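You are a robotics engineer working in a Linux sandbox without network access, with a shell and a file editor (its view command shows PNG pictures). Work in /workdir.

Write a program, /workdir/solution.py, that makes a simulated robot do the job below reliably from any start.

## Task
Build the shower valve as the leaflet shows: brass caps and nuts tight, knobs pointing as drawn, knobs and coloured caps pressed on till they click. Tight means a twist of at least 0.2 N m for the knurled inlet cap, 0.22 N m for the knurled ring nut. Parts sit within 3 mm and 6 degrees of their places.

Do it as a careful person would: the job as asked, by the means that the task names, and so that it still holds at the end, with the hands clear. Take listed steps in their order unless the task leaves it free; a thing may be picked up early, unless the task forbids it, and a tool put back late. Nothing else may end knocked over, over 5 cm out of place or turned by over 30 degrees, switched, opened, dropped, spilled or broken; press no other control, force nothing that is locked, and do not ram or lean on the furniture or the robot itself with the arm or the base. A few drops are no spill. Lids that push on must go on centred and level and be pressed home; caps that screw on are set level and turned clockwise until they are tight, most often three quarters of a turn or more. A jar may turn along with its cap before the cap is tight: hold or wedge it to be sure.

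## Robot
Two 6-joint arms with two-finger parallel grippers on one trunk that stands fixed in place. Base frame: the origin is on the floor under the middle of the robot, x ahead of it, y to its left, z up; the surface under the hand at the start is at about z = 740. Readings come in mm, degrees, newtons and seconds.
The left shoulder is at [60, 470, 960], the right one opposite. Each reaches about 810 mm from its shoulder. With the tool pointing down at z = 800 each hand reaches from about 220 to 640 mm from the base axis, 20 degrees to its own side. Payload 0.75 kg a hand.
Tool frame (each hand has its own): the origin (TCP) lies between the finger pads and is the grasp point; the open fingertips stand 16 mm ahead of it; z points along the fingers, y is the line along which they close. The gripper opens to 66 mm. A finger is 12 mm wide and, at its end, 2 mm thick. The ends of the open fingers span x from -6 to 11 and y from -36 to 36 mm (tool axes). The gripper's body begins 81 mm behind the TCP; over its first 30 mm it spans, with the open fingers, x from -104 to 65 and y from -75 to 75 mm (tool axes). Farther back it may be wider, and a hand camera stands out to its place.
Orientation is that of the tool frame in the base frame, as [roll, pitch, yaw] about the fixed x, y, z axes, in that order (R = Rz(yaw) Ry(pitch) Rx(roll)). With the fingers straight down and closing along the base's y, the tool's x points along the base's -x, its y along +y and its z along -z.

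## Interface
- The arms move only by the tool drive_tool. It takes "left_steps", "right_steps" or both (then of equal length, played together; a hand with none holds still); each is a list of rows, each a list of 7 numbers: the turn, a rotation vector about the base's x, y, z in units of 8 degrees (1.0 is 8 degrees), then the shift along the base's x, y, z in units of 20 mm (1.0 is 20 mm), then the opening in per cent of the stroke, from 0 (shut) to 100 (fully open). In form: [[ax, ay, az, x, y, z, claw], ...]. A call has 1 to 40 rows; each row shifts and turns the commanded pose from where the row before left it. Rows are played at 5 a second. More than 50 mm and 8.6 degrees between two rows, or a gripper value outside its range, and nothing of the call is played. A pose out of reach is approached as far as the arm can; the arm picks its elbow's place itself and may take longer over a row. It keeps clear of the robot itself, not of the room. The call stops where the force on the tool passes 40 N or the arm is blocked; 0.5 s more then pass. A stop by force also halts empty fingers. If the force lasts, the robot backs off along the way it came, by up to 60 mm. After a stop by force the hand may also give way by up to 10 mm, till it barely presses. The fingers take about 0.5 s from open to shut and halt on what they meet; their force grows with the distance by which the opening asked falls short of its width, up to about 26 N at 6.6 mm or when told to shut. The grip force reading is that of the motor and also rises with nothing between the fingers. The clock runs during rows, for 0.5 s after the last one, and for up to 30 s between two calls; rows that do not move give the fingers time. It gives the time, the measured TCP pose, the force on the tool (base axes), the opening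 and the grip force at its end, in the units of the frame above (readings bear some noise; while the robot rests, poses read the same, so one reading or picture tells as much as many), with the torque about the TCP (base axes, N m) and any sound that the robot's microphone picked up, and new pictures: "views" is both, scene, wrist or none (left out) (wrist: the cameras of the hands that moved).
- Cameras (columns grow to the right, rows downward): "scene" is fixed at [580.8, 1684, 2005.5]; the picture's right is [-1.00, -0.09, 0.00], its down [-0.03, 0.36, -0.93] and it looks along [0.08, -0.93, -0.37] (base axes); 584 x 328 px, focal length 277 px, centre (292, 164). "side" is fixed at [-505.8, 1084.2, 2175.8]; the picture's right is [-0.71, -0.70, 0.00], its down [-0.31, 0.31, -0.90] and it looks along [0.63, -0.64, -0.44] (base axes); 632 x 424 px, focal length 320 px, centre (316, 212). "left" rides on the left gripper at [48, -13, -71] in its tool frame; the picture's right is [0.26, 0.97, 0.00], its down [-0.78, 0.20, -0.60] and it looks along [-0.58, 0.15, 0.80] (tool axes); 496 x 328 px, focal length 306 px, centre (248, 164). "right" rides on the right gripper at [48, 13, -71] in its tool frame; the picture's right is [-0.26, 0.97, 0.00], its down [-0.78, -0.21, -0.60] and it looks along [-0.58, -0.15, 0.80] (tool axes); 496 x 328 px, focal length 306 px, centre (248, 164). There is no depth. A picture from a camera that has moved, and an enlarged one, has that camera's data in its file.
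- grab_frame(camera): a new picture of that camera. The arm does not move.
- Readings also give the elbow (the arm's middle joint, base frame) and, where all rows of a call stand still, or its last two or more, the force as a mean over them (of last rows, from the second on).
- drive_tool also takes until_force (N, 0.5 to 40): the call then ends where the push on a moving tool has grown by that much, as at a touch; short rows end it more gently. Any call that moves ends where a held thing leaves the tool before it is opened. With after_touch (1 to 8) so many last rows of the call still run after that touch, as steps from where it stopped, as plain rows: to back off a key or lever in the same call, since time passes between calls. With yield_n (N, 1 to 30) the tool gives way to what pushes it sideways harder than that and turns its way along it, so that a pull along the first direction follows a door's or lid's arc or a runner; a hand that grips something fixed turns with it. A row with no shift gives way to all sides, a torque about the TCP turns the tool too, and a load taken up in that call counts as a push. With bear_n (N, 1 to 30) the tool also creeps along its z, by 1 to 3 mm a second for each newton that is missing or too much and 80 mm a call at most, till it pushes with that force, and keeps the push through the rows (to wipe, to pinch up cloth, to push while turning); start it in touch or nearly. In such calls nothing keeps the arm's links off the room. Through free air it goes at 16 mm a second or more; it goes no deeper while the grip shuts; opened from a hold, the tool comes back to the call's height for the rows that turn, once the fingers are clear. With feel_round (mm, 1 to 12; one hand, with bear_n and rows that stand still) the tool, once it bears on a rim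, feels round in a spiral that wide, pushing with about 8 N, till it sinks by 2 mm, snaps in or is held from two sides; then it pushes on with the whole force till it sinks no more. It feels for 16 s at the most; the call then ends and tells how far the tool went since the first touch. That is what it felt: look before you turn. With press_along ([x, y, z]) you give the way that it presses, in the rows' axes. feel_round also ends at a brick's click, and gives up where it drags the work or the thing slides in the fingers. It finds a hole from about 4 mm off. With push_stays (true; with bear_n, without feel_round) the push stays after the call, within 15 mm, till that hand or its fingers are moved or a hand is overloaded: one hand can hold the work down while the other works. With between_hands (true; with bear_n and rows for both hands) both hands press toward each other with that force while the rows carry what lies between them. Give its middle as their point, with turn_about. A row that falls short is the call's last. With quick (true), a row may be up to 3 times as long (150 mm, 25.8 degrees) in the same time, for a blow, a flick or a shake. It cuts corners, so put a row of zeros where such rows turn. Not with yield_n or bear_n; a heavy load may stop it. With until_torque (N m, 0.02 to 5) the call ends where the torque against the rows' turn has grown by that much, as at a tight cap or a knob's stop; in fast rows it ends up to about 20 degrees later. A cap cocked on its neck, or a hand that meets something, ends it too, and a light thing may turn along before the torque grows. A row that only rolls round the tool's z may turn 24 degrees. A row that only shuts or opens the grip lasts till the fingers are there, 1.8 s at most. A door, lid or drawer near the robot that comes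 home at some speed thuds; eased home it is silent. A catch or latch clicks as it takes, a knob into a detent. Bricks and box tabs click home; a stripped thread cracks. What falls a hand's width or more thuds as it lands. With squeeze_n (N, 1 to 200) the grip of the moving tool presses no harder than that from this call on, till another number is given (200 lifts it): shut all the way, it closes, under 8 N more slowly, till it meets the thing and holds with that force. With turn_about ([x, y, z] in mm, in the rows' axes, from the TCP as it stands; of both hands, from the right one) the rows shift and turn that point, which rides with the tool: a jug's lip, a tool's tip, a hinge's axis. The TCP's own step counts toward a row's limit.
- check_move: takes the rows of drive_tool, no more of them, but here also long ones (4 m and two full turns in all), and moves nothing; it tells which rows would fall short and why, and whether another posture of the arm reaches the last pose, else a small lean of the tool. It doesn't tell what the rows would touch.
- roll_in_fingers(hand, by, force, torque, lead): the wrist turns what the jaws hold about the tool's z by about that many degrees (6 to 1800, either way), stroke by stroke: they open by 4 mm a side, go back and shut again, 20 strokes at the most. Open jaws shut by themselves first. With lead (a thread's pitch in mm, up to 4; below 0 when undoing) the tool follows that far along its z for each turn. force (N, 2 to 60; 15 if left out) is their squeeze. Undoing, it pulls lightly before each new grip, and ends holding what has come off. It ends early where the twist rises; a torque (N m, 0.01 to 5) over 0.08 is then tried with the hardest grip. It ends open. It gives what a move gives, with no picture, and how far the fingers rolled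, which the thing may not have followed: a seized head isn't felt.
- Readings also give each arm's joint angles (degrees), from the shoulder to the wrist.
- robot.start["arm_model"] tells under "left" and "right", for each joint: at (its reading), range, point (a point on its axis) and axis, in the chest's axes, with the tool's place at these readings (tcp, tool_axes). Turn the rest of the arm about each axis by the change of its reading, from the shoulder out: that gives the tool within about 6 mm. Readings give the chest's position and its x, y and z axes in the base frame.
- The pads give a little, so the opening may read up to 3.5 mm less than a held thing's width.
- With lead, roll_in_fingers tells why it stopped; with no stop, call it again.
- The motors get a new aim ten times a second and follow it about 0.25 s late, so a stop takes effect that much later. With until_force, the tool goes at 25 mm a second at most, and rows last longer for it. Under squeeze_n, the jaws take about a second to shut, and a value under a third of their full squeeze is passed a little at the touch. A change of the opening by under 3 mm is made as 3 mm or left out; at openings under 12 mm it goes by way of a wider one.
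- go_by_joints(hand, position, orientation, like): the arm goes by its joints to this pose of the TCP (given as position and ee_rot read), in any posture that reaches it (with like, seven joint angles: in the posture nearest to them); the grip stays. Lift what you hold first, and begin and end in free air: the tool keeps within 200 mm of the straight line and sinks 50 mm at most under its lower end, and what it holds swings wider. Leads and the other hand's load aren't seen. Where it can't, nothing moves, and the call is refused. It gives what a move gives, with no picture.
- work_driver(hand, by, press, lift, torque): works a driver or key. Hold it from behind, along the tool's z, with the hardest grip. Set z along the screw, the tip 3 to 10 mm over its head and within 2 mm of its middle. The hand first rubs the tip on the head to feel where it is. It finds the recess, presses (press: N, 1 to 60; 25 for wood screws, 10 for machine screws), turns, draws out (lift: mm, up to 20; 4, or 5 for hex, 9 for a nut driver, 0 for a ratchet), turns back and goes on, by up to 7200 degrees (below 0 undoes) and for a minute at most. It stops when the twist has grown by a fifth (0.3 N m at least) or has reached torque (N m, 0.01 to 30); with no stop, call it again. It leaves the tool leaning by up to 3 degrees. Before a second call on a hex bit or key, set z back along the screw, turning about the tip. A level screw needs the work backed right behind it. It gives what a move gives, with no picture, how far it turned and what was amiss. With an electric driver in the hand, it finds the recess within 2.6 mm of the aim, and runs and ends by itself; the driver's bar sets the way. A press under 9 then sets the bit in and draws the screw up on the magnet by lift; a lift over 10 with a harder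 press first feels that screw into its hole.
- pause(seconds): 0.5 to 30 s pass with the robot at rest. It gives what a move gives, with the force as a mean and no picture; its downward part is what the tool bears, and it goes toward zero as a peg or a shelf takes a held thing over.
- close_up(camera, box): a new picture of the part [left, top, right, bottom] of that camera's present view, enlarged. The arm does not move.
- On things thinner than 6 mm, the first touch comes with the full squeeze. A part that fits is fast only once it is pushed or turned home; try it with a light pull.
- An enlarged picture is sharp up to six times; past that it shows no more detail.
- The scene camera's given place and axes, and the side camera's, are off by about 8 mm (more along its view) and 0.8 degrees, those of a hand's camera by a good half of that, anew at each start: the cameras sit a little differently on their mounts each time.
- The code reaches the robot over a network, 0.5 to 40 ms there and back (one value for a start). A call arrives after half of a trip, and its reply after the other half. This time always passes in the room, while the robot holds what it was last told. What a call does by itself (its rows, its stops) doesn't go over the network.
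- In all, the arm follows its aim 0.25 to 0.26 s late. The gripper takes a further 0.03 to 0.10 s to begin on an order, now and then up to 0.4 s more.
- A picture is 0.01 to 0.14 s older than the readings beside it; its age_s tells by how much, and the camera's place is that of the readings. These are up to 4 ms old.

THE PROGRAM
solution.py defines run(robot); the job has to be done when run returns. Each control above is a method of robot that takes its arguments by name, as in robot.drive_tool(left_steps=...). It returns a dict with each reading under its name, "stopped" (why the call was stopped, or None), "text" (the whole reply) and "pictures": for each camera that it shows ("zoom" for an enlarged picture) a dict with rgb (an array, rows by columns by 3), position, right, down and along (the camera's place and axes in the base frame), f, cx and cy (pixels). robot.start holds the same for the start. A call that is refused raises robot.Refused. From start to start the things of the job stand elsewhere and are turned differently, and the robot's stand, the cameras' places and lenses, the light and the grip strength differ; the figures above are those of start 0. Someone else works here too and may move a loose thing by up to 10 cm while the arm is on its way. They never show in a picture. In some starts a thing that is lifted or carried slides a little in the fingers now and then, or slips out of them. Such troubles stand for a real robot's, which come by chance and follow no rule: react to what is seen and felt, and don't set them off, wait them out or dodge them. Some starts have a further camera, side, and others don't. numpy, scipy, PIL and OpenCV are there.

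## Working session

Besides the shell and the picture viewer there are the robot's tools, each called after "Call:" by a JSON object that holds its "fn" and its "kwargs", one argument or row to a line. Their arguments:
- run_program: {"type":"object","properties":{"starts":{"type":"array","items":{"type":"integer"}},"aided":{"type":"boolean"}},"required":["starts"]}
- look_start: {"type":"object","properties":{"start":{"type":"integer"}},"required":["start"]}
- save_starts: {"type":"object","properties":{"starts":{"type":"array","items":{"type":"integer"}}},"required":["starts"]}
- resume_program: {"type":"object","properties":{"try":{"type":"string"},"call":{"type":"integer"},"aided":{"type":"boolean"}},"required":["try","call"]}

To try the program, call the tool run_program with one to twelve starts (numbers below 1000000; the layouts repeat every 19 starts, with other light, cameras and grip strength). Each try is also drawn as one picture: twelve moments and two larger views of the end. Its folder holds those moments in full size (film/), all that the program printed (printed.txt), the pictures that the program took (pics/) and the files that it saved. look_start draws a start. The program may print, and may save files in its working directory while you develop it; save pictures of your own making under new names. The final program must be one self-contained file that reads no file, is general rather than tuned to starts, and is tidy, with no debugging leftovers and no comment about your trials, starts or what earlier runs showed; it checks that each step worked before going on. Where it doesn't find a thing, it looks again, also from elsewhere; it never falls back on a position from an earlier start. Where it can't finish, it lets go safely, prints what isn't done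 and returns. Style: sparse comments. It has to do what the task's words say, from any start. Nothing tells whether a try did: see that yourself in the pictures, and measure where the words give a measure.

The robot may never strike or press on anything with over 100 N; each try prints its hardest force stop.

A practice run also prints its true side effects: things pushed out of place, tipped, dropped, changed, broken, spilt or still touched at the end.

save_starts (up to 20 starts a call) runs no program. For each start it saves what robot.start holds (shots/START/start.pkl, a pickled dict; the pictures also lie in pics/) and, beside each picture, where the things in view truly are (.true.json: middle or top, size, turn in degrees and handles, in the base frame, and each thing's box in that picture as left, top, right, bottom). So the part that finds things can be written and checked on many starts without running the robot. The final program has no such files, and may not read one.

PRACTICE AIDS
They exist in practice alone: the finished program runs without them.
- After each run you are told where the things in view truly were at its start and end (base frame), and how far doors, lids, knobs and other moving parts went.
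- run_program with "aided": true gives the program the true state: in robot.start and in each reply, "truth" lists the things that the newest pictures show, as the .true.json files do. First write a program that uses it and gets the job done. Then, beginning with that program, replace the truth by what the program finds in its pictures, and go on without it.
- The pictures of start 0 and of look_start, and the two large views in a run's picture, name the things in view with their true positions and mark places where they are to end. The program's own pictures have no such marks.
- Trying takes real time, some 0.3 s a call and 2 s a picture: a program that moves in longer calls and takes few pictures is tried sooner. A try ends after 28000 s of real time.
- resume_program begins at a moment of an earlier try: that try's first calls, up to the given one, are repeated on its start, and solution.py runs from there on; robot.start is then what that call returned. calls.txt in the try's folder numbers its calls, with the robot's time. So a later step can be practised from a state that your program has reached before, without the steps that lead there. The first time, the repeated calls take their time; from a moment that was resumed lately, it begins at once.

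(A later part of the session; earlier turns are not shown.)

View /tmp/m.png

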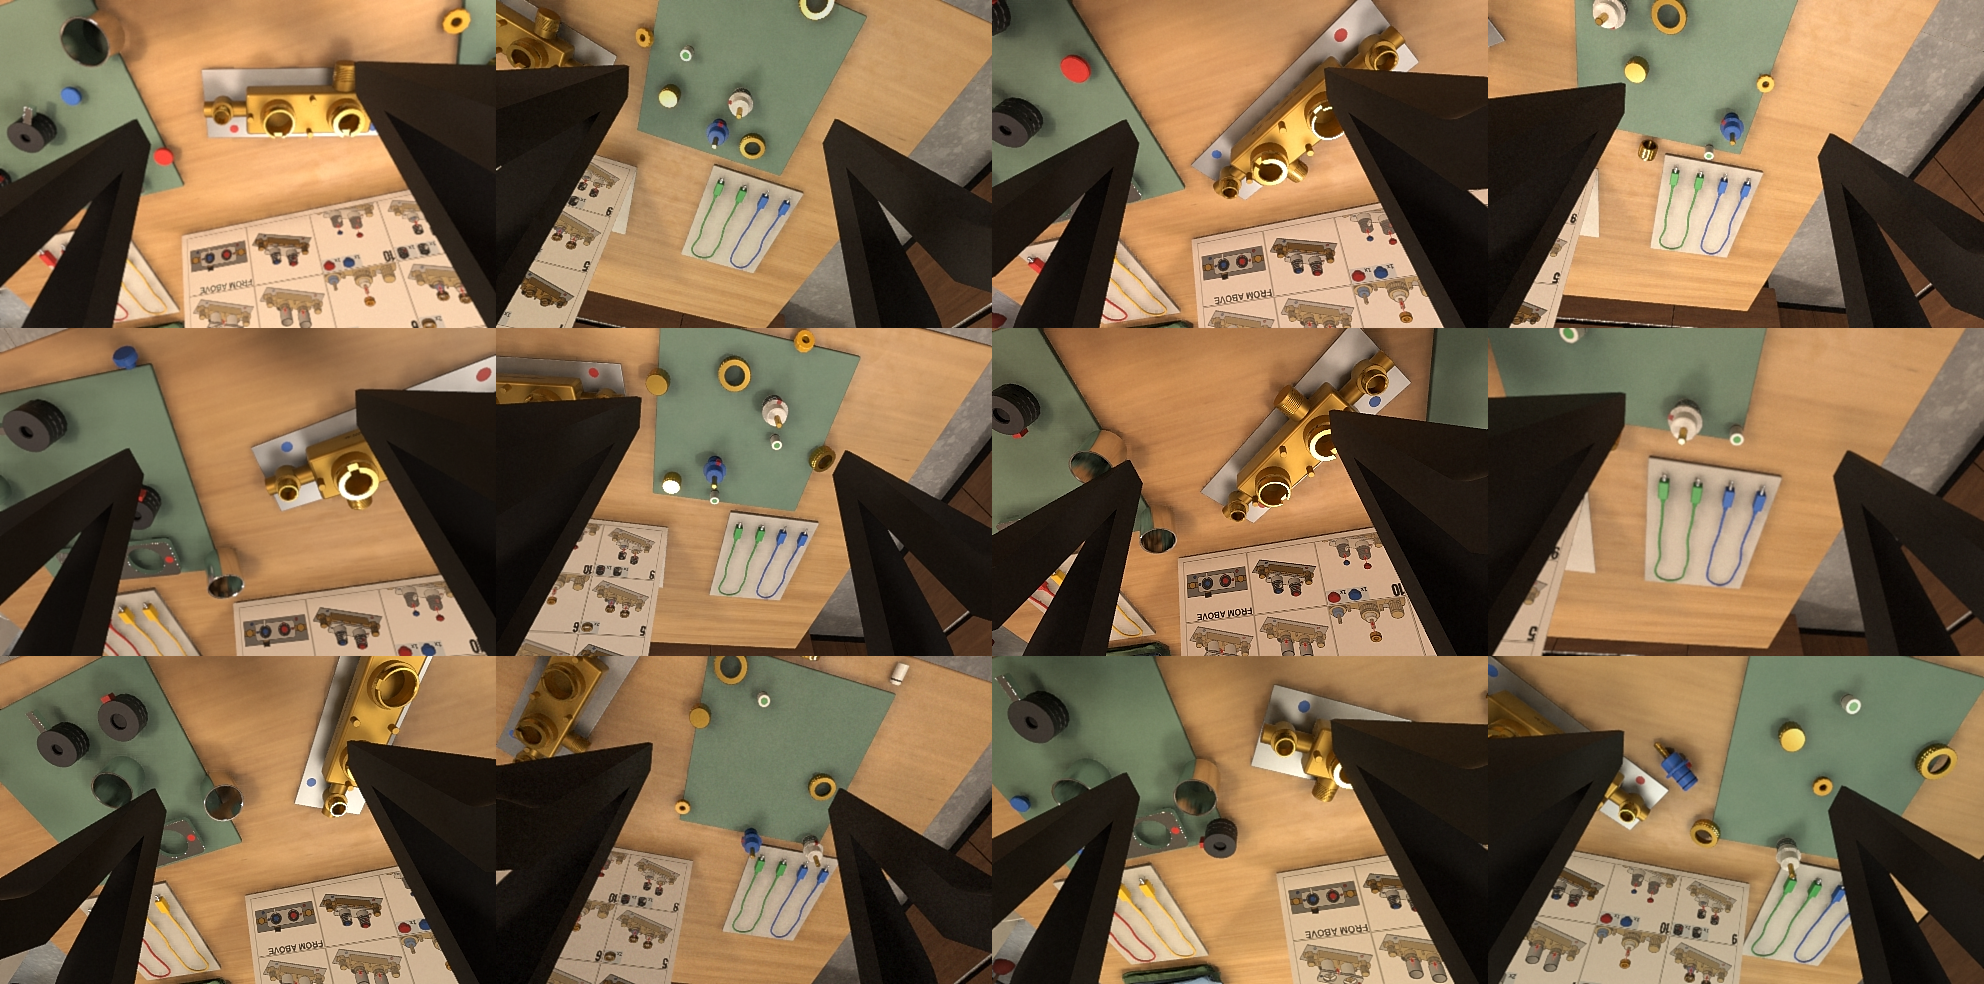

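```bash
mkdir -p /workdir/dev && cd /workdir && cat > solution.py <<'EOF'
import numpy as np
from scipy.spatial.transform import Rotation as Rot
from PIL import Image

def move(robot, st, hand, p, R, claw=100):
    p0=np.array(st[hand+'_position']); R0=Rot.from_euler('xyz',st[hand+'_ee_rot'],degrees=True)
    rv=(R*R0.inv()).as_rotvec(degrees=True); d=np.array(p)-p0
    n=int(max(np.linalg.norm(d)/30,np.linalg.norm(rv)/7))+1
    rows=[list(rv/n/8)+list(d/n/20)+[claw]]*n
    r=robot.drive_tool(**{hand+'_steps':rows})
    print(r['text'])
    return r
def run(robot):
    st=robot.start
    R=Rot.from_euler('xyz',[180,0,180],degrees=True)
    st=move(robot,st,'right',[560,-20,930],R)
    r=robot.grab_frame(camera='right'); print(r['text'])
    for i in range(3):
        for j in range(2):
            r=robot.close_up(camera='right',box=[130+i*100,30+j*90,250+i*100,130+j*90])
            print(r['text'], r['pictures']['zoom']['rgb'].shape)
    r=robot.close_up(camera='right',box=[100,0,420,210])
    print(r['text'], r['pictures']['zoom']['rgb'].shape)
EOF
```

```text
(no output)
```

Call:
{"fn": "run_program", "kwargs": {
  "starts": [0],
  "aided": true
}}

```text
start 0: the program ran to its end; ended at 2 s after 9 calls; force stops 0; side effects: none; picture: runs/002_start0/film.png
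truly, at the start (base frame, mm): shower valve body middle [539.0, 18.0, 770.0], turned -92.0 degrees; check valve insert middle [612.0, 268.0, 760.0], turned -109.0 degrees; chrome sleeve middle [545.0, -147.0, 768.0], turned -163.0 degrees; chrome sleeve middle [495.0, -403.0, 770.0], turned -62.0 degrees; thermostat cartridge middle [494.0, 434.0, 780.0], turned -14.0 degrees; flow cartridge middle [569.0, 376.0, 780.0], turned -69.0 degrees; stop ring middle [586.0, 438.0, 753.0], turned 95.0 degrees; cover plate middle [573.0, -285.0, 760.0], turned -90.0 degrees; knurled inlet cap middle [551.0, 187.0, 756.0], turned 146.0 degrees; knurled ring nut middle [463.0, 189.0, 753.0], turned -31.0 degrees; knurled ring nut middle [375.0, 443.0, 756.0], turned 85.0 degrees; lever knob middle [386.0, -305.0, 764.0], turned -125.0 degrees; valve parts board middle [480.0, 325.0, 744.0], turned -90.0 degrees; valve trim board middle [483.0, -285.0, 748.0], turned -90.0 degrees; green plug middle [674.0, 399.0, 754.0], turned -90.0 degrees; green plug middle [674.0, 357.0, 754.0], turned -90.0 degrees
truly, at the end (base frame, mm): shower valve body middle [539.0, 18.0, 770.0], turned -92.0 degrees; check valve insert middle [612.0, 268.0, 760.0], turned -109.0 degrees; chrome sleeve middle [545.0, -147.0, 768.0], turned -163.0 degrees; chrome sleeve middle [495.0, -403.0, 770.0], turned -62.0 degrees; thermostat cartridge middle [494.0, 434.0, 780.0], turned -14.0 degrees; flow cartridge middle [569.0, 376.0, 780.0], turned -69.0 degrees; stop ring middle [586.0, 438.0, 753.0], turned 95.0 degrees; cover plate middle [573.0, -285.0, 760.0], turned -90.0 degrees; knurled inlet cap middle [551.0, 187.0, 756.0], turned 146.0 degrees; knurled ring nut middle [463.0, 189.0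, 753.0], turned -31.0 degrees; knurled ring nut middle [375.0, 443.0, 756.0], turned 85.0 degrees; temperature knob middle [500.0, -255.0, 764.0], turned -99.0 degrees; lever knob middle [386.0, -305.0, 764.0], turned -125.0 degrees; index cap middle [493.0, -308.0, 755.0], turned -152.0 degrees; valve parts board middle [480.0, 325.0, 744.0], turned -90.0 degrees; valve trim board middle [483.0, -285.0, 748.0], turned -90.0 degrees
t: 1.4
left_position: [427.8, 390.4, 1036.6]
left_ee_rot: [179.9, -0.6, -180.0]
left_force: [0.4, -0.1, 0.2]
left_torque: [0.03, 0.0, 0.03]
left_gripper_width: 65.9
left_finger_force: 0.0
left_joint angles: [12.2, 3.8, 0.0, 89.9, 0.0, 86.9, 12.1]
left_elbow: [137.3, 453.2, 1255.1]
right_position: [427.5, -28.5, 952.8]
right_ee_rot: [180.0, 0.0, -179.8]
right_force: [-1.3, -1.0, 0.3]
right_torque: [0.04, -0.04, -0.01]
right_gripper_width: 65.9
right_finger_force: 0.0
right_joint angles: [50.2, 58.8, 0.0, 14.1, 0.0, 107.1, 50.0]
right_elbow: [244.0, -249.1, 1063.9]
right hand out of reach, approached as far as the arm can: row 4 (row 4: the arm is stretched; short by 25.0 mm and 0.0 degrees)
right joints allow a turn about the tool's z of: [120.0, -220.0]
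chest position: [0.1, -0.0, 960.0]
chest axes: [[1.0, 0.0, 0.0], [0.0, 1.0, 0.0], [0.0, 0.0, 1.0]]
taken
3.28 times; it has an f, cx and cy of its own (328, 496, 3)
3.28 times; it has an f, cx and cy of its own (328, 496, 3)
3.28 times; it has an f, cx and cy of its own (328, 496, 3)
3.28 times; it has an f, cx and cy of its own (328, 496, 3)
3.28 times; it has an f, cx and cy of its own (328, 496, 3)
3.28 times; it has an f, cx and cy of its own (328, 496, 3)
1.55 times; it has an f, cx and cy of its own (328, 496, 3)
```

```bash
cd /workdir; ls -R runs/002_start0; cat runs/002_start0/calls.txt; ls runs
```

```text
runs/002_start0:
calls.txt
film
film.png
pics
printed.txt
solution.py

runs/002_start0/film:
00_0s.png
01_0s.png
02_0s.png
03_0s.png
04_0s.png
05_0s.png
06_2s.png
07_2s.png
08_2s.png
09_2s.png
10_2s.png
11_2s.png

runs/002_start0/pics:
000_left.json
000_left.png
000_right.json
000_right.png
000_scene.json
000_scene.png
000_side.json
000_side.png
002_right.json
002_right.png
003_zoom.json
003_zoom.png
004_zoom.json
004_zoom.png
005_zoom.json
005_zoom.png
006_zoom.json
006_zoom.png
007_zoom.json
007_zoom.png
008_zoom.json
008_zoom.png
009_zoom.json
009_zoom.png
1 1.4 s drive_tool
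2 1.4 s grab_frame
3 1.5 s close_up
4 1.5 s close_up
5 1.5 s close_up
6 1.6 s close_up
7 1.6 s close_up
8 1.7 s close_up
9 1.7 s close_up
002_start0
```

View /workdir/runs/002_start0/film.png

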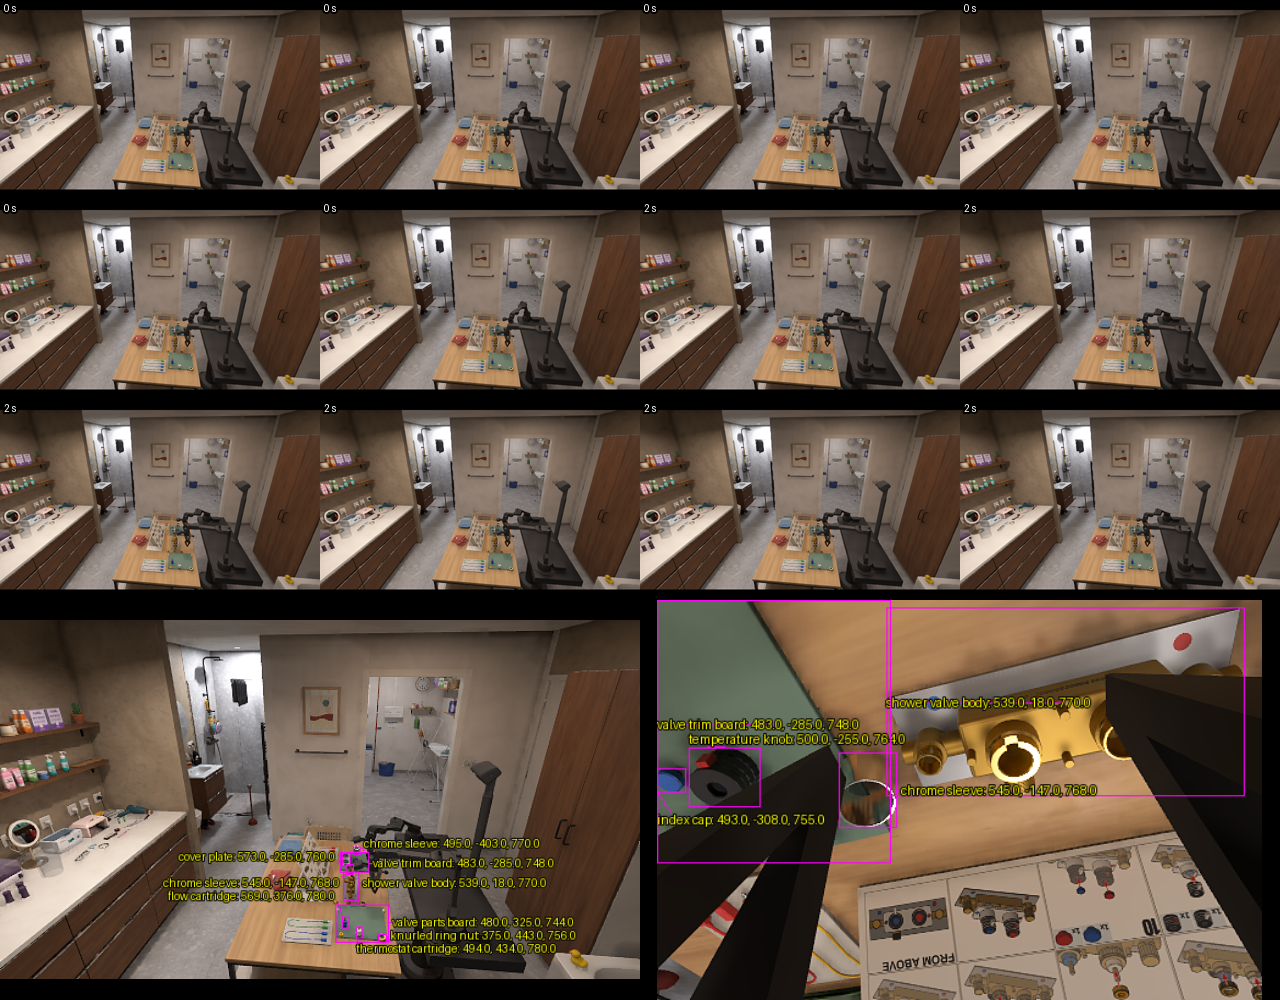

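```bash
cd /workdir && python3 - <<'EOF'
s=open('solution.py').read()
s=s[:s.index('def run')]+'''
def run(robot):
    st=robot.start
    R=Rot.from_euler('y',-32,degrees=True)*Rot.from_euler('z',14,degrees=True)*Rot.from_euler('xyz',[180,0,180],degrees=True)
    st=move(robot,st,'right',[480,0,950],R)
    r=robot.grab_frame(camera='right'); print(r['text'])
    for j in range(3):
      for i in range(4):
            r=robot.close_up(camera='right',box=[70+i*85,90+j*65,70+i*85+108,90+j*65+72])
'''
open('solution.py','w').write(s)
EOF
```

```text
(no output)
```

Call:
{"fn": "run_program", "kwargs": {
  "starts": [0]
}}

```text
start 0: the program ran to its end; ended at 2 s after 14 calls; force stops 0; side effects: none; picture: runs/003_start0/film.png
truly, at the start (base frame, mm): shower valve body middle [539.0, 18.0, 770.0], turned -92.0 degrees; check valve insert middle [612.0, 268.0, 760.0], turned -109.0 degrees; chrome sleeve middle [545.0, -147.0, 768.0], turned -163.0 degrees; chrome sleeve middle [495.0, -403.0, 770.0], turned -62.0 degrees; thermostat cartridge middle [494.0, 434.0, 780.0], turned -14.0 degrees; flow cartridge middle [569.0, 376.0, 780.0], turned -69.0 degrees; stop ring middle [586.0, 438.0, 753.0], turned 95.0 degrees; cover plate middle [573.0, -285.0, 760.0], turned -90.0 degrees; knurled inlet cap middle [551.0, 187.0, 756.0], turned 146.0 degrees; knurled ring nut middle [463.0, 189.0, 753.0], turned -31.0 degrees; knurled ring nut middle [375.0, 443.0, 756.0], turned 85.0 degrees; lever knob middle [386.0, -305.0, 764.0], turned -125.0 degrees; valve parts board middle [480.0, 325.0, 744.0], turned -90.0 degrees; valve trim board middle [483.0, -285.0, 748.0], turned -90.0 degrees; green plug middle [674.0, 399.0, 754.0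], turned -90.0 degrees; green plug middle [674.0, 357.0, 754.0], turned -90.0 degrees
truly, at the end (base frame, mm): shower valve body middle [539.0, 18.0, 770.0], turned -92.0 degrees; check valve insert middle [612.0, 268.0, 760.0], turned -109.0 degrees; chrome sleeve middle [545.0, -147.0, 768.0], turned -163.0 degrees; chrome sleeve middle [495.0, -403.0, 770.0], turned -62.0 degrees; thermostat cartridge middle [494.0, 434.0, 780.0], turned -14.0 degrees; flow cartridge middle [569.0, 376.0, 780.0], turned -69.0 degrees; stop ring middle [586.0, 438.0, 753.0], turned 95.0 degrees; cover plate middle [573.0, -285.0, 760.0], turned -90.0 degrees; knurled inlet cap middle [627.0, 192.0, 754.0], turned -141.0 degrees; knurled inlet cap middle [551.0, 187.0, 756.0], turned 146.0 degrees; knurled ring nut middle [463.0, 189.0, 753.0], turned -31.0 degrees; knurled ring nut middle [375.0, 443.0, 756.0], turned 85.0 degrees; lever knob middle [386.0, -305.0, 764.0], turned -125.0 degrees; valve parts board middle [480.0, 325.0, 744.0], turned -90.0 degrees; shower valve leaflet middle [794.0, -28.0, 873.0], turned -92.0 degrees; valve trim board middle [483.0, -285.0, 748.0], turned -90.0 degrees
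t: 1.9
left_position: [427.8, 390.5, 1036.6]
left_ee_rot: [179.9, -0.6, -180.0]
left_force: [0.3, 0.0, 0.2]
left_torque: [0.04, 0.0, 0.03]
left_gripper_width: 65.9
left_finger_force: 0.0
left_joint angles: [12.2, 3.8, 0.0, 89.9, 0.0, 86.9, 12.1]
left_elbow: [137.3, 453.2, 1255.1]
right_position: [474.9, -0.7, 949.4]
right_ee_rot: [-171.9, 30.2, -163.2]
right_force: [-3.8, -5.3, -0.6]
right_torque: [-0.06, 0.08, -0.05]
right_gripper_width: 65.9
right_finger_force: 0.0
right_joint angles: [56.3, 47.6, 0.0, 42.0, -26.4, 73.3, 45.5]
right_elbow: [205.0, -252.1, 1117.9]
right joints allow a turn about the tool's z of: [130.0, -220.0]
chest position: [0.1, -0.0, 960.0]
chest axes: [[1.0, 0.0, 0.0], [0.0, 1.0, 0.0], [0.0, 0.0, 1.0]]
taken
```

```bash
cd /workdir; python3 -c "
from PIL import Image
W=Image.new('RGB',(496*4,328*3))
for k in range(12):
    W.paste(Image.open(f'runs/003_start0/pics/{k+3:03d}_zoom.png'),((k%4)*496,(k//4)*328))
W.rotate(180).save('/tmp/m.png')
"
```

```text
(no output)
```

View /workdir/runs/003_start0/pics/002_right.png

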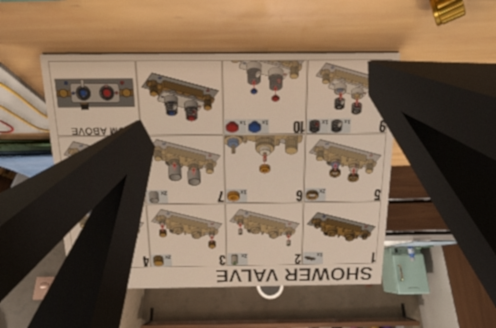

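View /tmp/m.png

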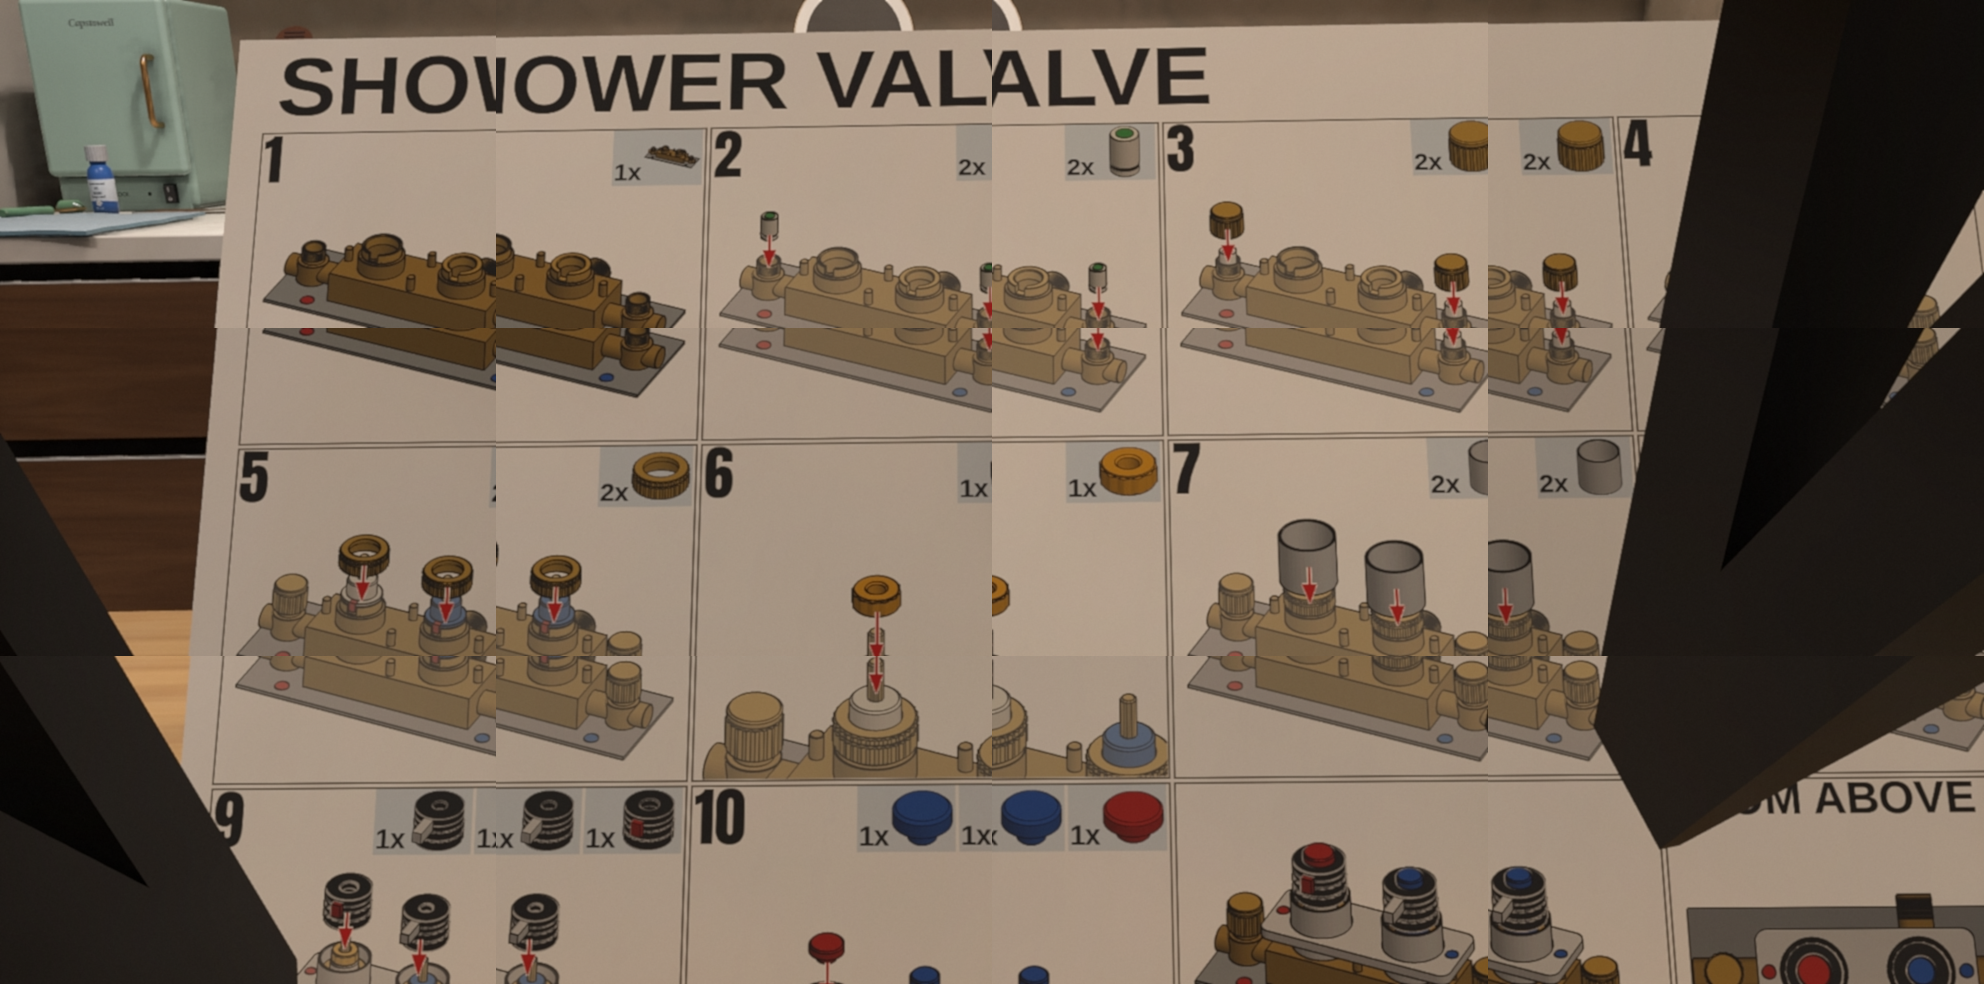

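```bash
cd /workdir && python3 - <<'EOF'
s=open('solution.py').read()
s=s[:s.index('def run')]+'''
def run(robot):
    st=robot.start
    R=Rot.from_euler('y',-32,degrees=True)*Rot.from_euler('z',14,degrees=True)*Rot.from_euler('xyz',[180,0,180],degrees=True)
    st=move(robot,st,'right',[480,0,950],R)
    r=robot.grab_frame(camera='right')
    def z(c,w=100):
        return robot.close_up(camera='right',box=[c[0]-w/2,c[1]-w/3,c[0]+w/2,c[1]+w/3])['pictures']['zoom']['rgb']
    a=[z((265,95),115),z((180,95),115),z((95,95),115)]
    st=move(robot,st,'right',[480,-110,950],R)
    r=robot.grab_frame(camera='right')
    for c in [(190,95),(200,170),(200,235)]:
        a.append(z(c,120))
    st=move(robot,st,'right',[440,60,950],Rot.from_euler('z',10,degrees=True)*R)
    r=robot.grab_frame(camera='right')
    for c in [(260,110),(260,170),(260,235)]:
        a.append(z(c,120))
    W=Image.new('RGB',(496*3,328*3))
    for k,x in enumerate(a): W.paste(Image.fromarray(x).rotate(180),((k%3)*496,(k//3)*328))
    W.save('m.png')
'''
open('solution.py','w').write(s)
EOF
```

```text
(no output)
```

Call:
{"fn": "run_program", "kwargs": {
  "starts": [0]
}}

```text
start 0: the program ran to its end; ended at 5 s after 15 calls; force stops 0; side effects: none; picture: runs/004_start0/film.png
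truly, at the start (base frame, mm): shower valve body middle [539.0, 18.0, 770.0], turned -92.0 degrees; check valve insert middle [612.0, 268.0, 760.0], turned -109.0 degrees; chrome sleeve middle [545.0, -147.0, 768.0], turned -163.0 degrees; chrome sleeve middle [495.0, -403.0, 770.0], turned -62.0 degrees; thermostat cartridge middle [494.0, 434.0, 780.0], turned -14.0 degrees; flow cartridge middle [569.0, 376.0, 780.0], turned -69.0 degrees; stop ring middle [586.0, 438.0, 753.0], turned 95.0 degrees; cover plate middle [573.0, -285.0, 760.0], turned -90.0 degrees; knurled inlet cap middle [551.0, 187.0, 756.0], turned 146.0 degrees; knurled ring nut middle [463.0, 189.0, 753.0], turned -31.0 degrees; knurled ring nut middle [375.0, 443.0, 756.0], turned 85.0 degrees; lever knob middle [386.0, -305.0, 764.0], turned -125.0 degrees; valve parts board middle [480.0, 325.0, 744.0], turned -90.0 degrees; valve trim board middle [483.0, -285.0, 748.0], turned -90.0 degrees; green plug middle [674.0, 399.0, 754.0], turned -90.0 degrees; green plug middle [674.0, 357.0, 754.0], turned -90.0 degrees
truly, at the end (base frame, mm): shower valve body middle [539.0, 18.0, 770.0], turned -92.0 degrees; check valve insert middle [612.0, 268.0, 760.0], turned -109.0 degrees; chrome sleeve middle [545.0, -147.0, 768.0], turned -163.0 degrees; chrome sleeve middle [495.0, -403.0, 770.0], turned -62.0 degrees; thermostat cartridge middle [494.0, 434.0, 780.0], turned -14.0 degrees; flow cartridge middle [569.0, 376.0, 780.0], turned -69.0 degrees; stop ring middle [586.0, 438.0, 753.0], turned 95.0 degrees; cover plate middle [573.0, -285.0, 760.0], turned -90.0 degrees; knurled inlet cap middle [627.0, 192.0, 754.0], turned -141.0 degrees; knurled inlet cap middle [551.0, 187.0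, 756.0], turned 146.0 degrees; knurled ring nut middle [463.0, 189.0, 753.0], turned -31.0 degrees; knurled ring nut middle [375.0, 443.0, 756.0], turned 85.0 degrees; lever knob middle [386.0, -305.0, 764.0], turned -125.0 degrees; valve parts board middle [480.0, 325.0, 744.0], turned -90.0 degrees; green plug middle [674.0, 399.0, 754.0], turned -90.0 degrees; green plug middle [674.0, 357.0, 754.0], turned -90.0 degrees
t: 1.9
left_position: [427.8, 390.5, 1036.6]
left_ee_rot: [179.9, -0.6, -180.0]
left_force: [0.3, 0.0, 0.2]
left_torque: [0.04, 0.0, 0.03]
left_gripper_width: 65.9
left_finger_force: 0.0
left_joint angles: [12.2, 3.8, 0.0, 89.9, 0.0, 86.9, 12.1]
left_elbow: [137.3, 453.2, 1255.1]
right_position: [474.9, -0.7, 949.4]
right_ee_rot: [-171.9, 30.2, -163.2]
right_force: [-3.8, -5.3, -0.6]
right_torque: [-0.06, 0.08, -0.05]
right_gripper_width: 65.9
right_finger_force: 0.0
right_joint angles: [56.3, 47.6, 0.0, 42.0, -26.4, 73.3, 45.5]
right_elbow: [205.0, -252.1, 1117.9]
right joints allow a turn about the tool's z of: [130.0, -220.0]
chest position: [0.1, -0.0, 960.0]
chest axes: [[1.0, 0.0, 0.0], [0.0, 1.0, 0.0], [0.0, 0.0, 1.0]]
t: 3.4
left_position: [427.7, 390.5, 1036.6]
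left_ee_rot: [179.9, -0.6, -180.0]
left_force: [0.2, -0.6, 0.5]
left_torque: [0.0, 0.0, 0.01]
left_gripper_width: 65.9
left_finger_force: 0.0
left_joint angles: [12.2, 3.8, 0.0, 89.9, 0.1, 86.9, 12.1]
left_elbow: [137.3, 453.2, 1255.1]
right_position: [483.8, -105.7, 937.2]
right_ee_rot: [-170.7, 29.8, -163.4]
right_force: [3.5, 2.7, -0.4]
right_torque: [-0.03, 0.1, -0.04]
right_gripper_width: 65.9
right_finger_force: 0.0
right_joint angles: [48.9, 29.5, 0.0, 76.6, -28.5, 56.4, 47.0]
right_elbow: [191.0, -319.9, 1191.9]
right joints allow a turn about the tool's z of: [120.0, -220.0]
chest position: [0.1, -0.0, 960.0]
chest axes: [[1.0, 0.0, 0.0], [0.0, 1.0, 0.0], [0.0, 0.0, 1.0]]
t: 5.3
left_position: [427.7, 390.5, 1036.6]
left_ee_rot: [179.9, -0.6, -180.0]
left_force: [1.2, -0.1, -0.6]
left_torque: [0.01, -0.01, 0.03]
left_gripper_width: 65.9
left_finger_force: 0.1
left_joint angles: [12.2, 3.8, 0.0, 90.0, 0.1, 86.9, 12.1]
left_elbow: [137.3, 453.2, 1255.1]
right_position: [442.8, 54.4, 965.4]
right_ee_rot: [-172.3, 32.6, -154.0]
right_force: [-4.0, -6.6, -1.7]
right_torque: [0.06, -0.07, 0.03]
right_gripper_width: 65.9
right_finger_force: 0.1
right_joint angles: [61.3, 52.6, 0.0, 30.3, -25.6, 75.4, 39.2]
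right_elbow: [192.0, -229.0, 1094.9]
right joints allow a turn about the tool's z of: [130.0, -210.0]
chest position: [0.1, -0.0, 960.0]
chest axes: [[1.0, 0.0, 0.0], [0.0, 1.0, 0.0], [0.0, 0.0, 1.0]]
```

```bash
cd /workdir; ls runs/004_start0 runs/004_start0/pics; cp runs/004_start0/m.png /tmp/m.png
```

```text
runs/004_start0:
calls.txt
film
film.png
m.png
pics
printed.txt
solution.py

runs/004_start0/pics:
000_left.json
000_left.png
000_right.json
000_right.png
000_scene.json
000_scene.png
000_side.json
000_side.png
002_right.json
002_right.png
003_zoom.json
003_zoom.png
004_zoom.json
004_zoom.png
005_zoom.json
005_zoom.png
007_right.json
007_right.png
008_zoom.json
008_zoom.png
009_zoom.json
009_zoom.png
010_zoom.json
010_zoom.png
013_right.json
013_right.png
014_zoom.json
014_zoom.png
015_zoom.json
015_zoom.png
016_zoom.json
016_zoom.png
```

View /tmp/m.png

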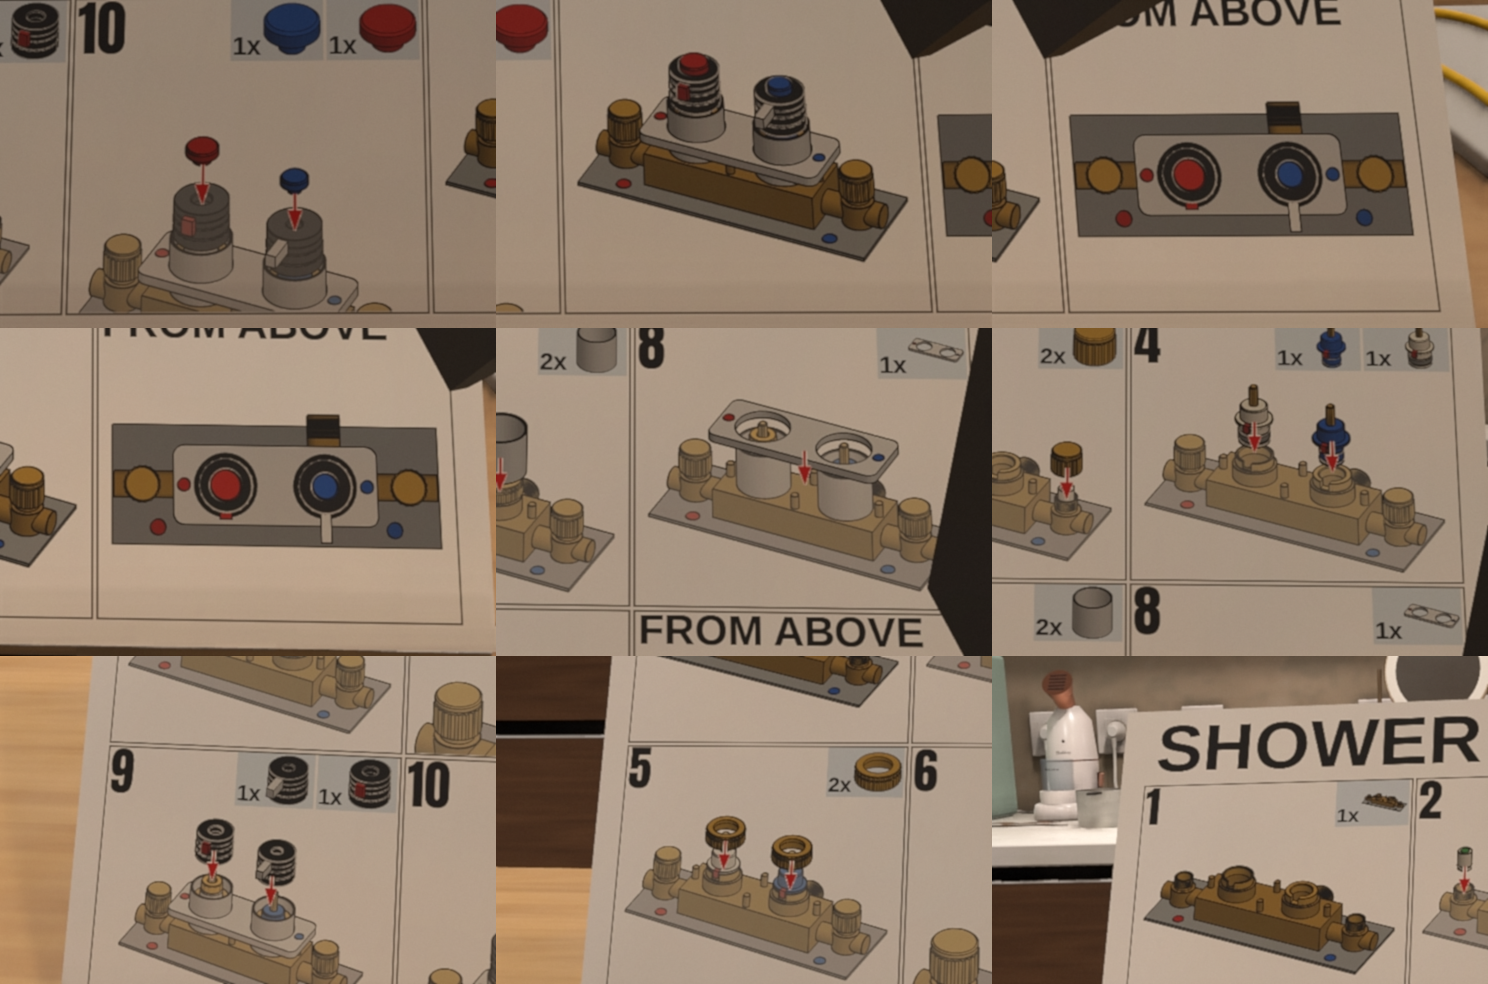

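```bash
cd /workdir
which gcc g++ cc clang; python3 -c "
import cv2,scipy,numpy;print(cv2.__version__,scipy.__version__,numpy.__version__, hasattr(cv2,'SIFT_create'), hasattr(cv2,'dnn'), hasattr(cv2,'ml'))
import pkgutil;print([m.name for m in pkgutil.iter_modules() if 'site-packages' in str(m.module_finder)])"; lscpu | grep -E "Model name|Flags" | cut -c1-1500
cat > dev/kin.py <<'EOF'
import numpy as np
from scipy.spatial.transform import Rotation as Rot
J=[0,1,3,4,5,6]
def rot(v):
    t=np.linalg.norm(v)
    if t<1e-12: return np.eye(3)
    k=np.asarray(v)/t; K=np.array([[0,-k[2],k[1]],[k[2],0,-k[0]],[-k[1],k[0],0]])
    return np.eye(3)+np.sin(t)*K+(1-np.cos(t))*K@K
def rvec(R): return Rot.from_matrix(R).as_rotvec()
def eul(e): return Rot.from_euler('xyz',e,degrees=True).as_matrix()
def fk(hand,q,jac=False):
    s=-1 if hand=='left' else 1
    q=np.radians(q); ez=np.array([0,0,1.]); ey=np.array([0,1.,0]); ex=np.array([1.,0,0])
    p=np.array([60,-470.*s,960]); P=[p];A=[s*ez]
    R=rot(s*q[0]*ez); P.append(p);A.append(R@ey)
    R=R@rot(q[1]*ey); p=p+R@np.array([60,0,300.])*0.9997; P.append(p);A.append(R@ey)
    R=R@rot((q[2]-np.pi/2)*ey); p=p+R@np.array([300.,0,0]); P.append(p);A.append(s*R@ex)
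    R=R@rot(s*q[3]*ex); P.append(p);A.append(R@ey)
    R=R@rot(q[4]*ey); P.append(p);A.append(s*R@ex)
    R=R@rot(s*q[5]*ex); p=p+R@np.array([199.7,0,0]); R=R@np.array([[0,0,1],[0,1,0],[-1,0,0.]]).T.T
    R=R@np.diag([-1,-1,1.])@np.diag([-1,-1,1.])
    if jac: return p,R,np.array([np.r_[np.cross(a,p-o),a] for a,o in zip(A,P)]).T
    return p,R
EOF
cd dev; python3 -c "
from kin import *
import pickle
np.set_printoptions(precision=2,suppress=True)
for s in range(5):
  st=pickle.load(open(f'../shots/{s}/start.pkl','rb'))
  for h in ('left','right'):
    q=np.array(st['arm_model'][h]['at'])[J];p,R=fk(h,q)
    print(p-st[h+'_position'],np.degrees(rvec(R@eul(st[h+'_ee_rot']).T)))
"
```

```text
4.12.0 1.16.1 2.3.5 True True True
['OpenGL', 'PIL', 'absl', 'etils', 'fsspec', 'glfw', 'importlib_resources', 'mujoco', 'numpy', 'scipy', 'typing_extensions', 'zipp']
[ 0.42 -0.27 -0.44] [ 0.04  0.   -0.09]
[ 0.1   0.26 -0.34] [0.04 0.04 0.01]
[ 0.28 -0.45 -0.  ] [-0.04  0.05 -0.04]
[ 0.02  0.3  -0.37] [0.01 0.03 0.1 ]
[ 0.24 -0.05 -0.03] [ 0.05  0.01 -0.04]
[ 0.08  0.34 -0.44] [0.02 0.   0.09]
[ 0.15 -0.3   0.09] [ 0.01  0.01 -0.04]
[ 0.18  0.23 -0.3 ] [ 0.04 -0.    0.09]
[ 0.42 -0.05  0.11] [ 0.01  0.03 -0.03]
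[-0.02  0.24 -0.16] [0.04 0.08 0.07]which: no gcc in (/usr/local/sbin:/usr/local/bin:/usr/sbin:/usr/bin:/sbin:/bin)
which: no g++ in (/usr/local/sbin:/usr/local/bin:/usr/sbin:/usr/bin:/sbin:/bin)
which: no cc in (/usr/local/sbin:/usr/local/bin:/usr/sbin:/usr/bin:/sbin:/bin)
which: no clang in (/usr/local/sbin:/usr/local/bin:/usr/sbin:/usr/bin:/sbin:/bin)
bash: lscpu: command not found
```

```bash
cd /workdir && cat > dev/lib0.py <<'EOF'
import numpy as np, pickle, time
from kin import *
np.set_printoptions(precision=2,suppress=True,linewidth=200)
DOWN=np.diag([-1.,1,-1])
def Rz(d): return rot(np.radians([0,0,d]))
def Ry(d): return rot(np.radians([0,d,0]))
def Rx(d): return rot(np.radians([d,0,0]))
def ik(hand,p,R,q):
    q=np.array(q,float)
    for _ in range(60):
        pp,RR,Jm=fk(hand,q,True)
        e=np.r_[p-pp,200*rvec(R@RR.T)]; Jm[3:]*=200
        if np.abs(e).max()<1e-3: break
        dq=np.degrees(np.linalg.solve(Jm.T@Jm+4*np.eye(6),Jm.T@e))
        q+=dq*min(1,20/np.abs(dq).max())
    return q
LOG=[]
class Arm:
    def __init__(s,robot,hand):
        s.robot=robot;s.h=hand;s.read(robot.start);s.cp=s.p.copy();s.cR=s.R.copy();s.claw=100
    def read(s,r):
        h=s.h;s.r=r;s.p=np.array(r[h+'_position']);s.R=eul(r[h+'_ee_rot']);s.q=np.array(r[h+'_joint angles'])[J]
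        s.F=np.array(r[h+'_force']);s.T=np.array(r[h+'_torque']);s.w=r[h+'_gripper_width']
    def rows(s,p=None,R=None,claw=None,step=30,ang=7,n=1):
        p=s.cp if p is None else np.array(p,float);R=s.cR if R is None else R
        if claw is not None:s.claw=claw
        rv=np.degrees(rvec(R@s.cR.T));d=p-s.cp
        n=max(n,int(max(np.linalg.norm(d)/step,np.linalg.norm(rv)/ang))+1)
        s.cp=p.copy();s.cR=R.copy()
        return [[*map(float,rv/n/8),*map(float,d/n/20),s.claw]]*n
    def run(s,rows,**k):
        r=s.robot.drive_tool(**{s.h+'_steps':rows},**k);s.read(r)
        s.qc=ik(s.h,s.cp,s.cR,s.q)
        LOG.append(dict(h=s.h,q=s.q,qc=s.qc,p=s.p,R=s.R,cp=s.cp.copy(),cR=s.cR.copy(),F=s.F,T=s.T,t=r['t'],stopped=r['stopped'],text=r['text'],truth=r.get('truth'),pics=r.get('pictures'),w=s.w))
        if r['stopped']: print('STOP',r['stopped'])
        return r
    def move(s,p=None,R=None,claw=None,step=30,ang=7,n=1,hold=0,**k):
        rows=s.rows(p,R,claw,step,ang,n)+[[0]*6+[s.claw]]*hold
        return s.run(rows,**k)
    def show(s,tag=''):
        print(tag,f"t={s.r['t']:.1f}",'dp',s.p-s.cp,'dq',s.q-s.qc,'F',s.F,'T',s.T)
def save(n='log.pkl'): pickle.dump(LOG,open(n,'wb'))
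EOF
cat > solution.py <<'EOF'
import sys,os; sys.path.insert(0,'/workdir/dev')
from lib0 import *
def run(robot):
    print(os.getcwd()); t0=time.time()
    a=Arm(robot,'left')
    a.move([400,200,880],DOWN);a.show('arrive')
    for i in range(2): a.move(hold=2);a.show('hold')
    for j in range(6):
        for sg,n in ((1,3),(-1,7),(1,6)):
            out=[]
            for i in range(n):
                q=a.qc.copy();q[j]+=sg*(0.3 if j<3 else 0.6)
                a.move(*fk('left',q)); out.append((a.q-a.qc)[j])
            print(j,sg,np.array(out),a.q,a.F)
    print(time.time()-t0)
    save()
EOF
```

```text
(no output)
```

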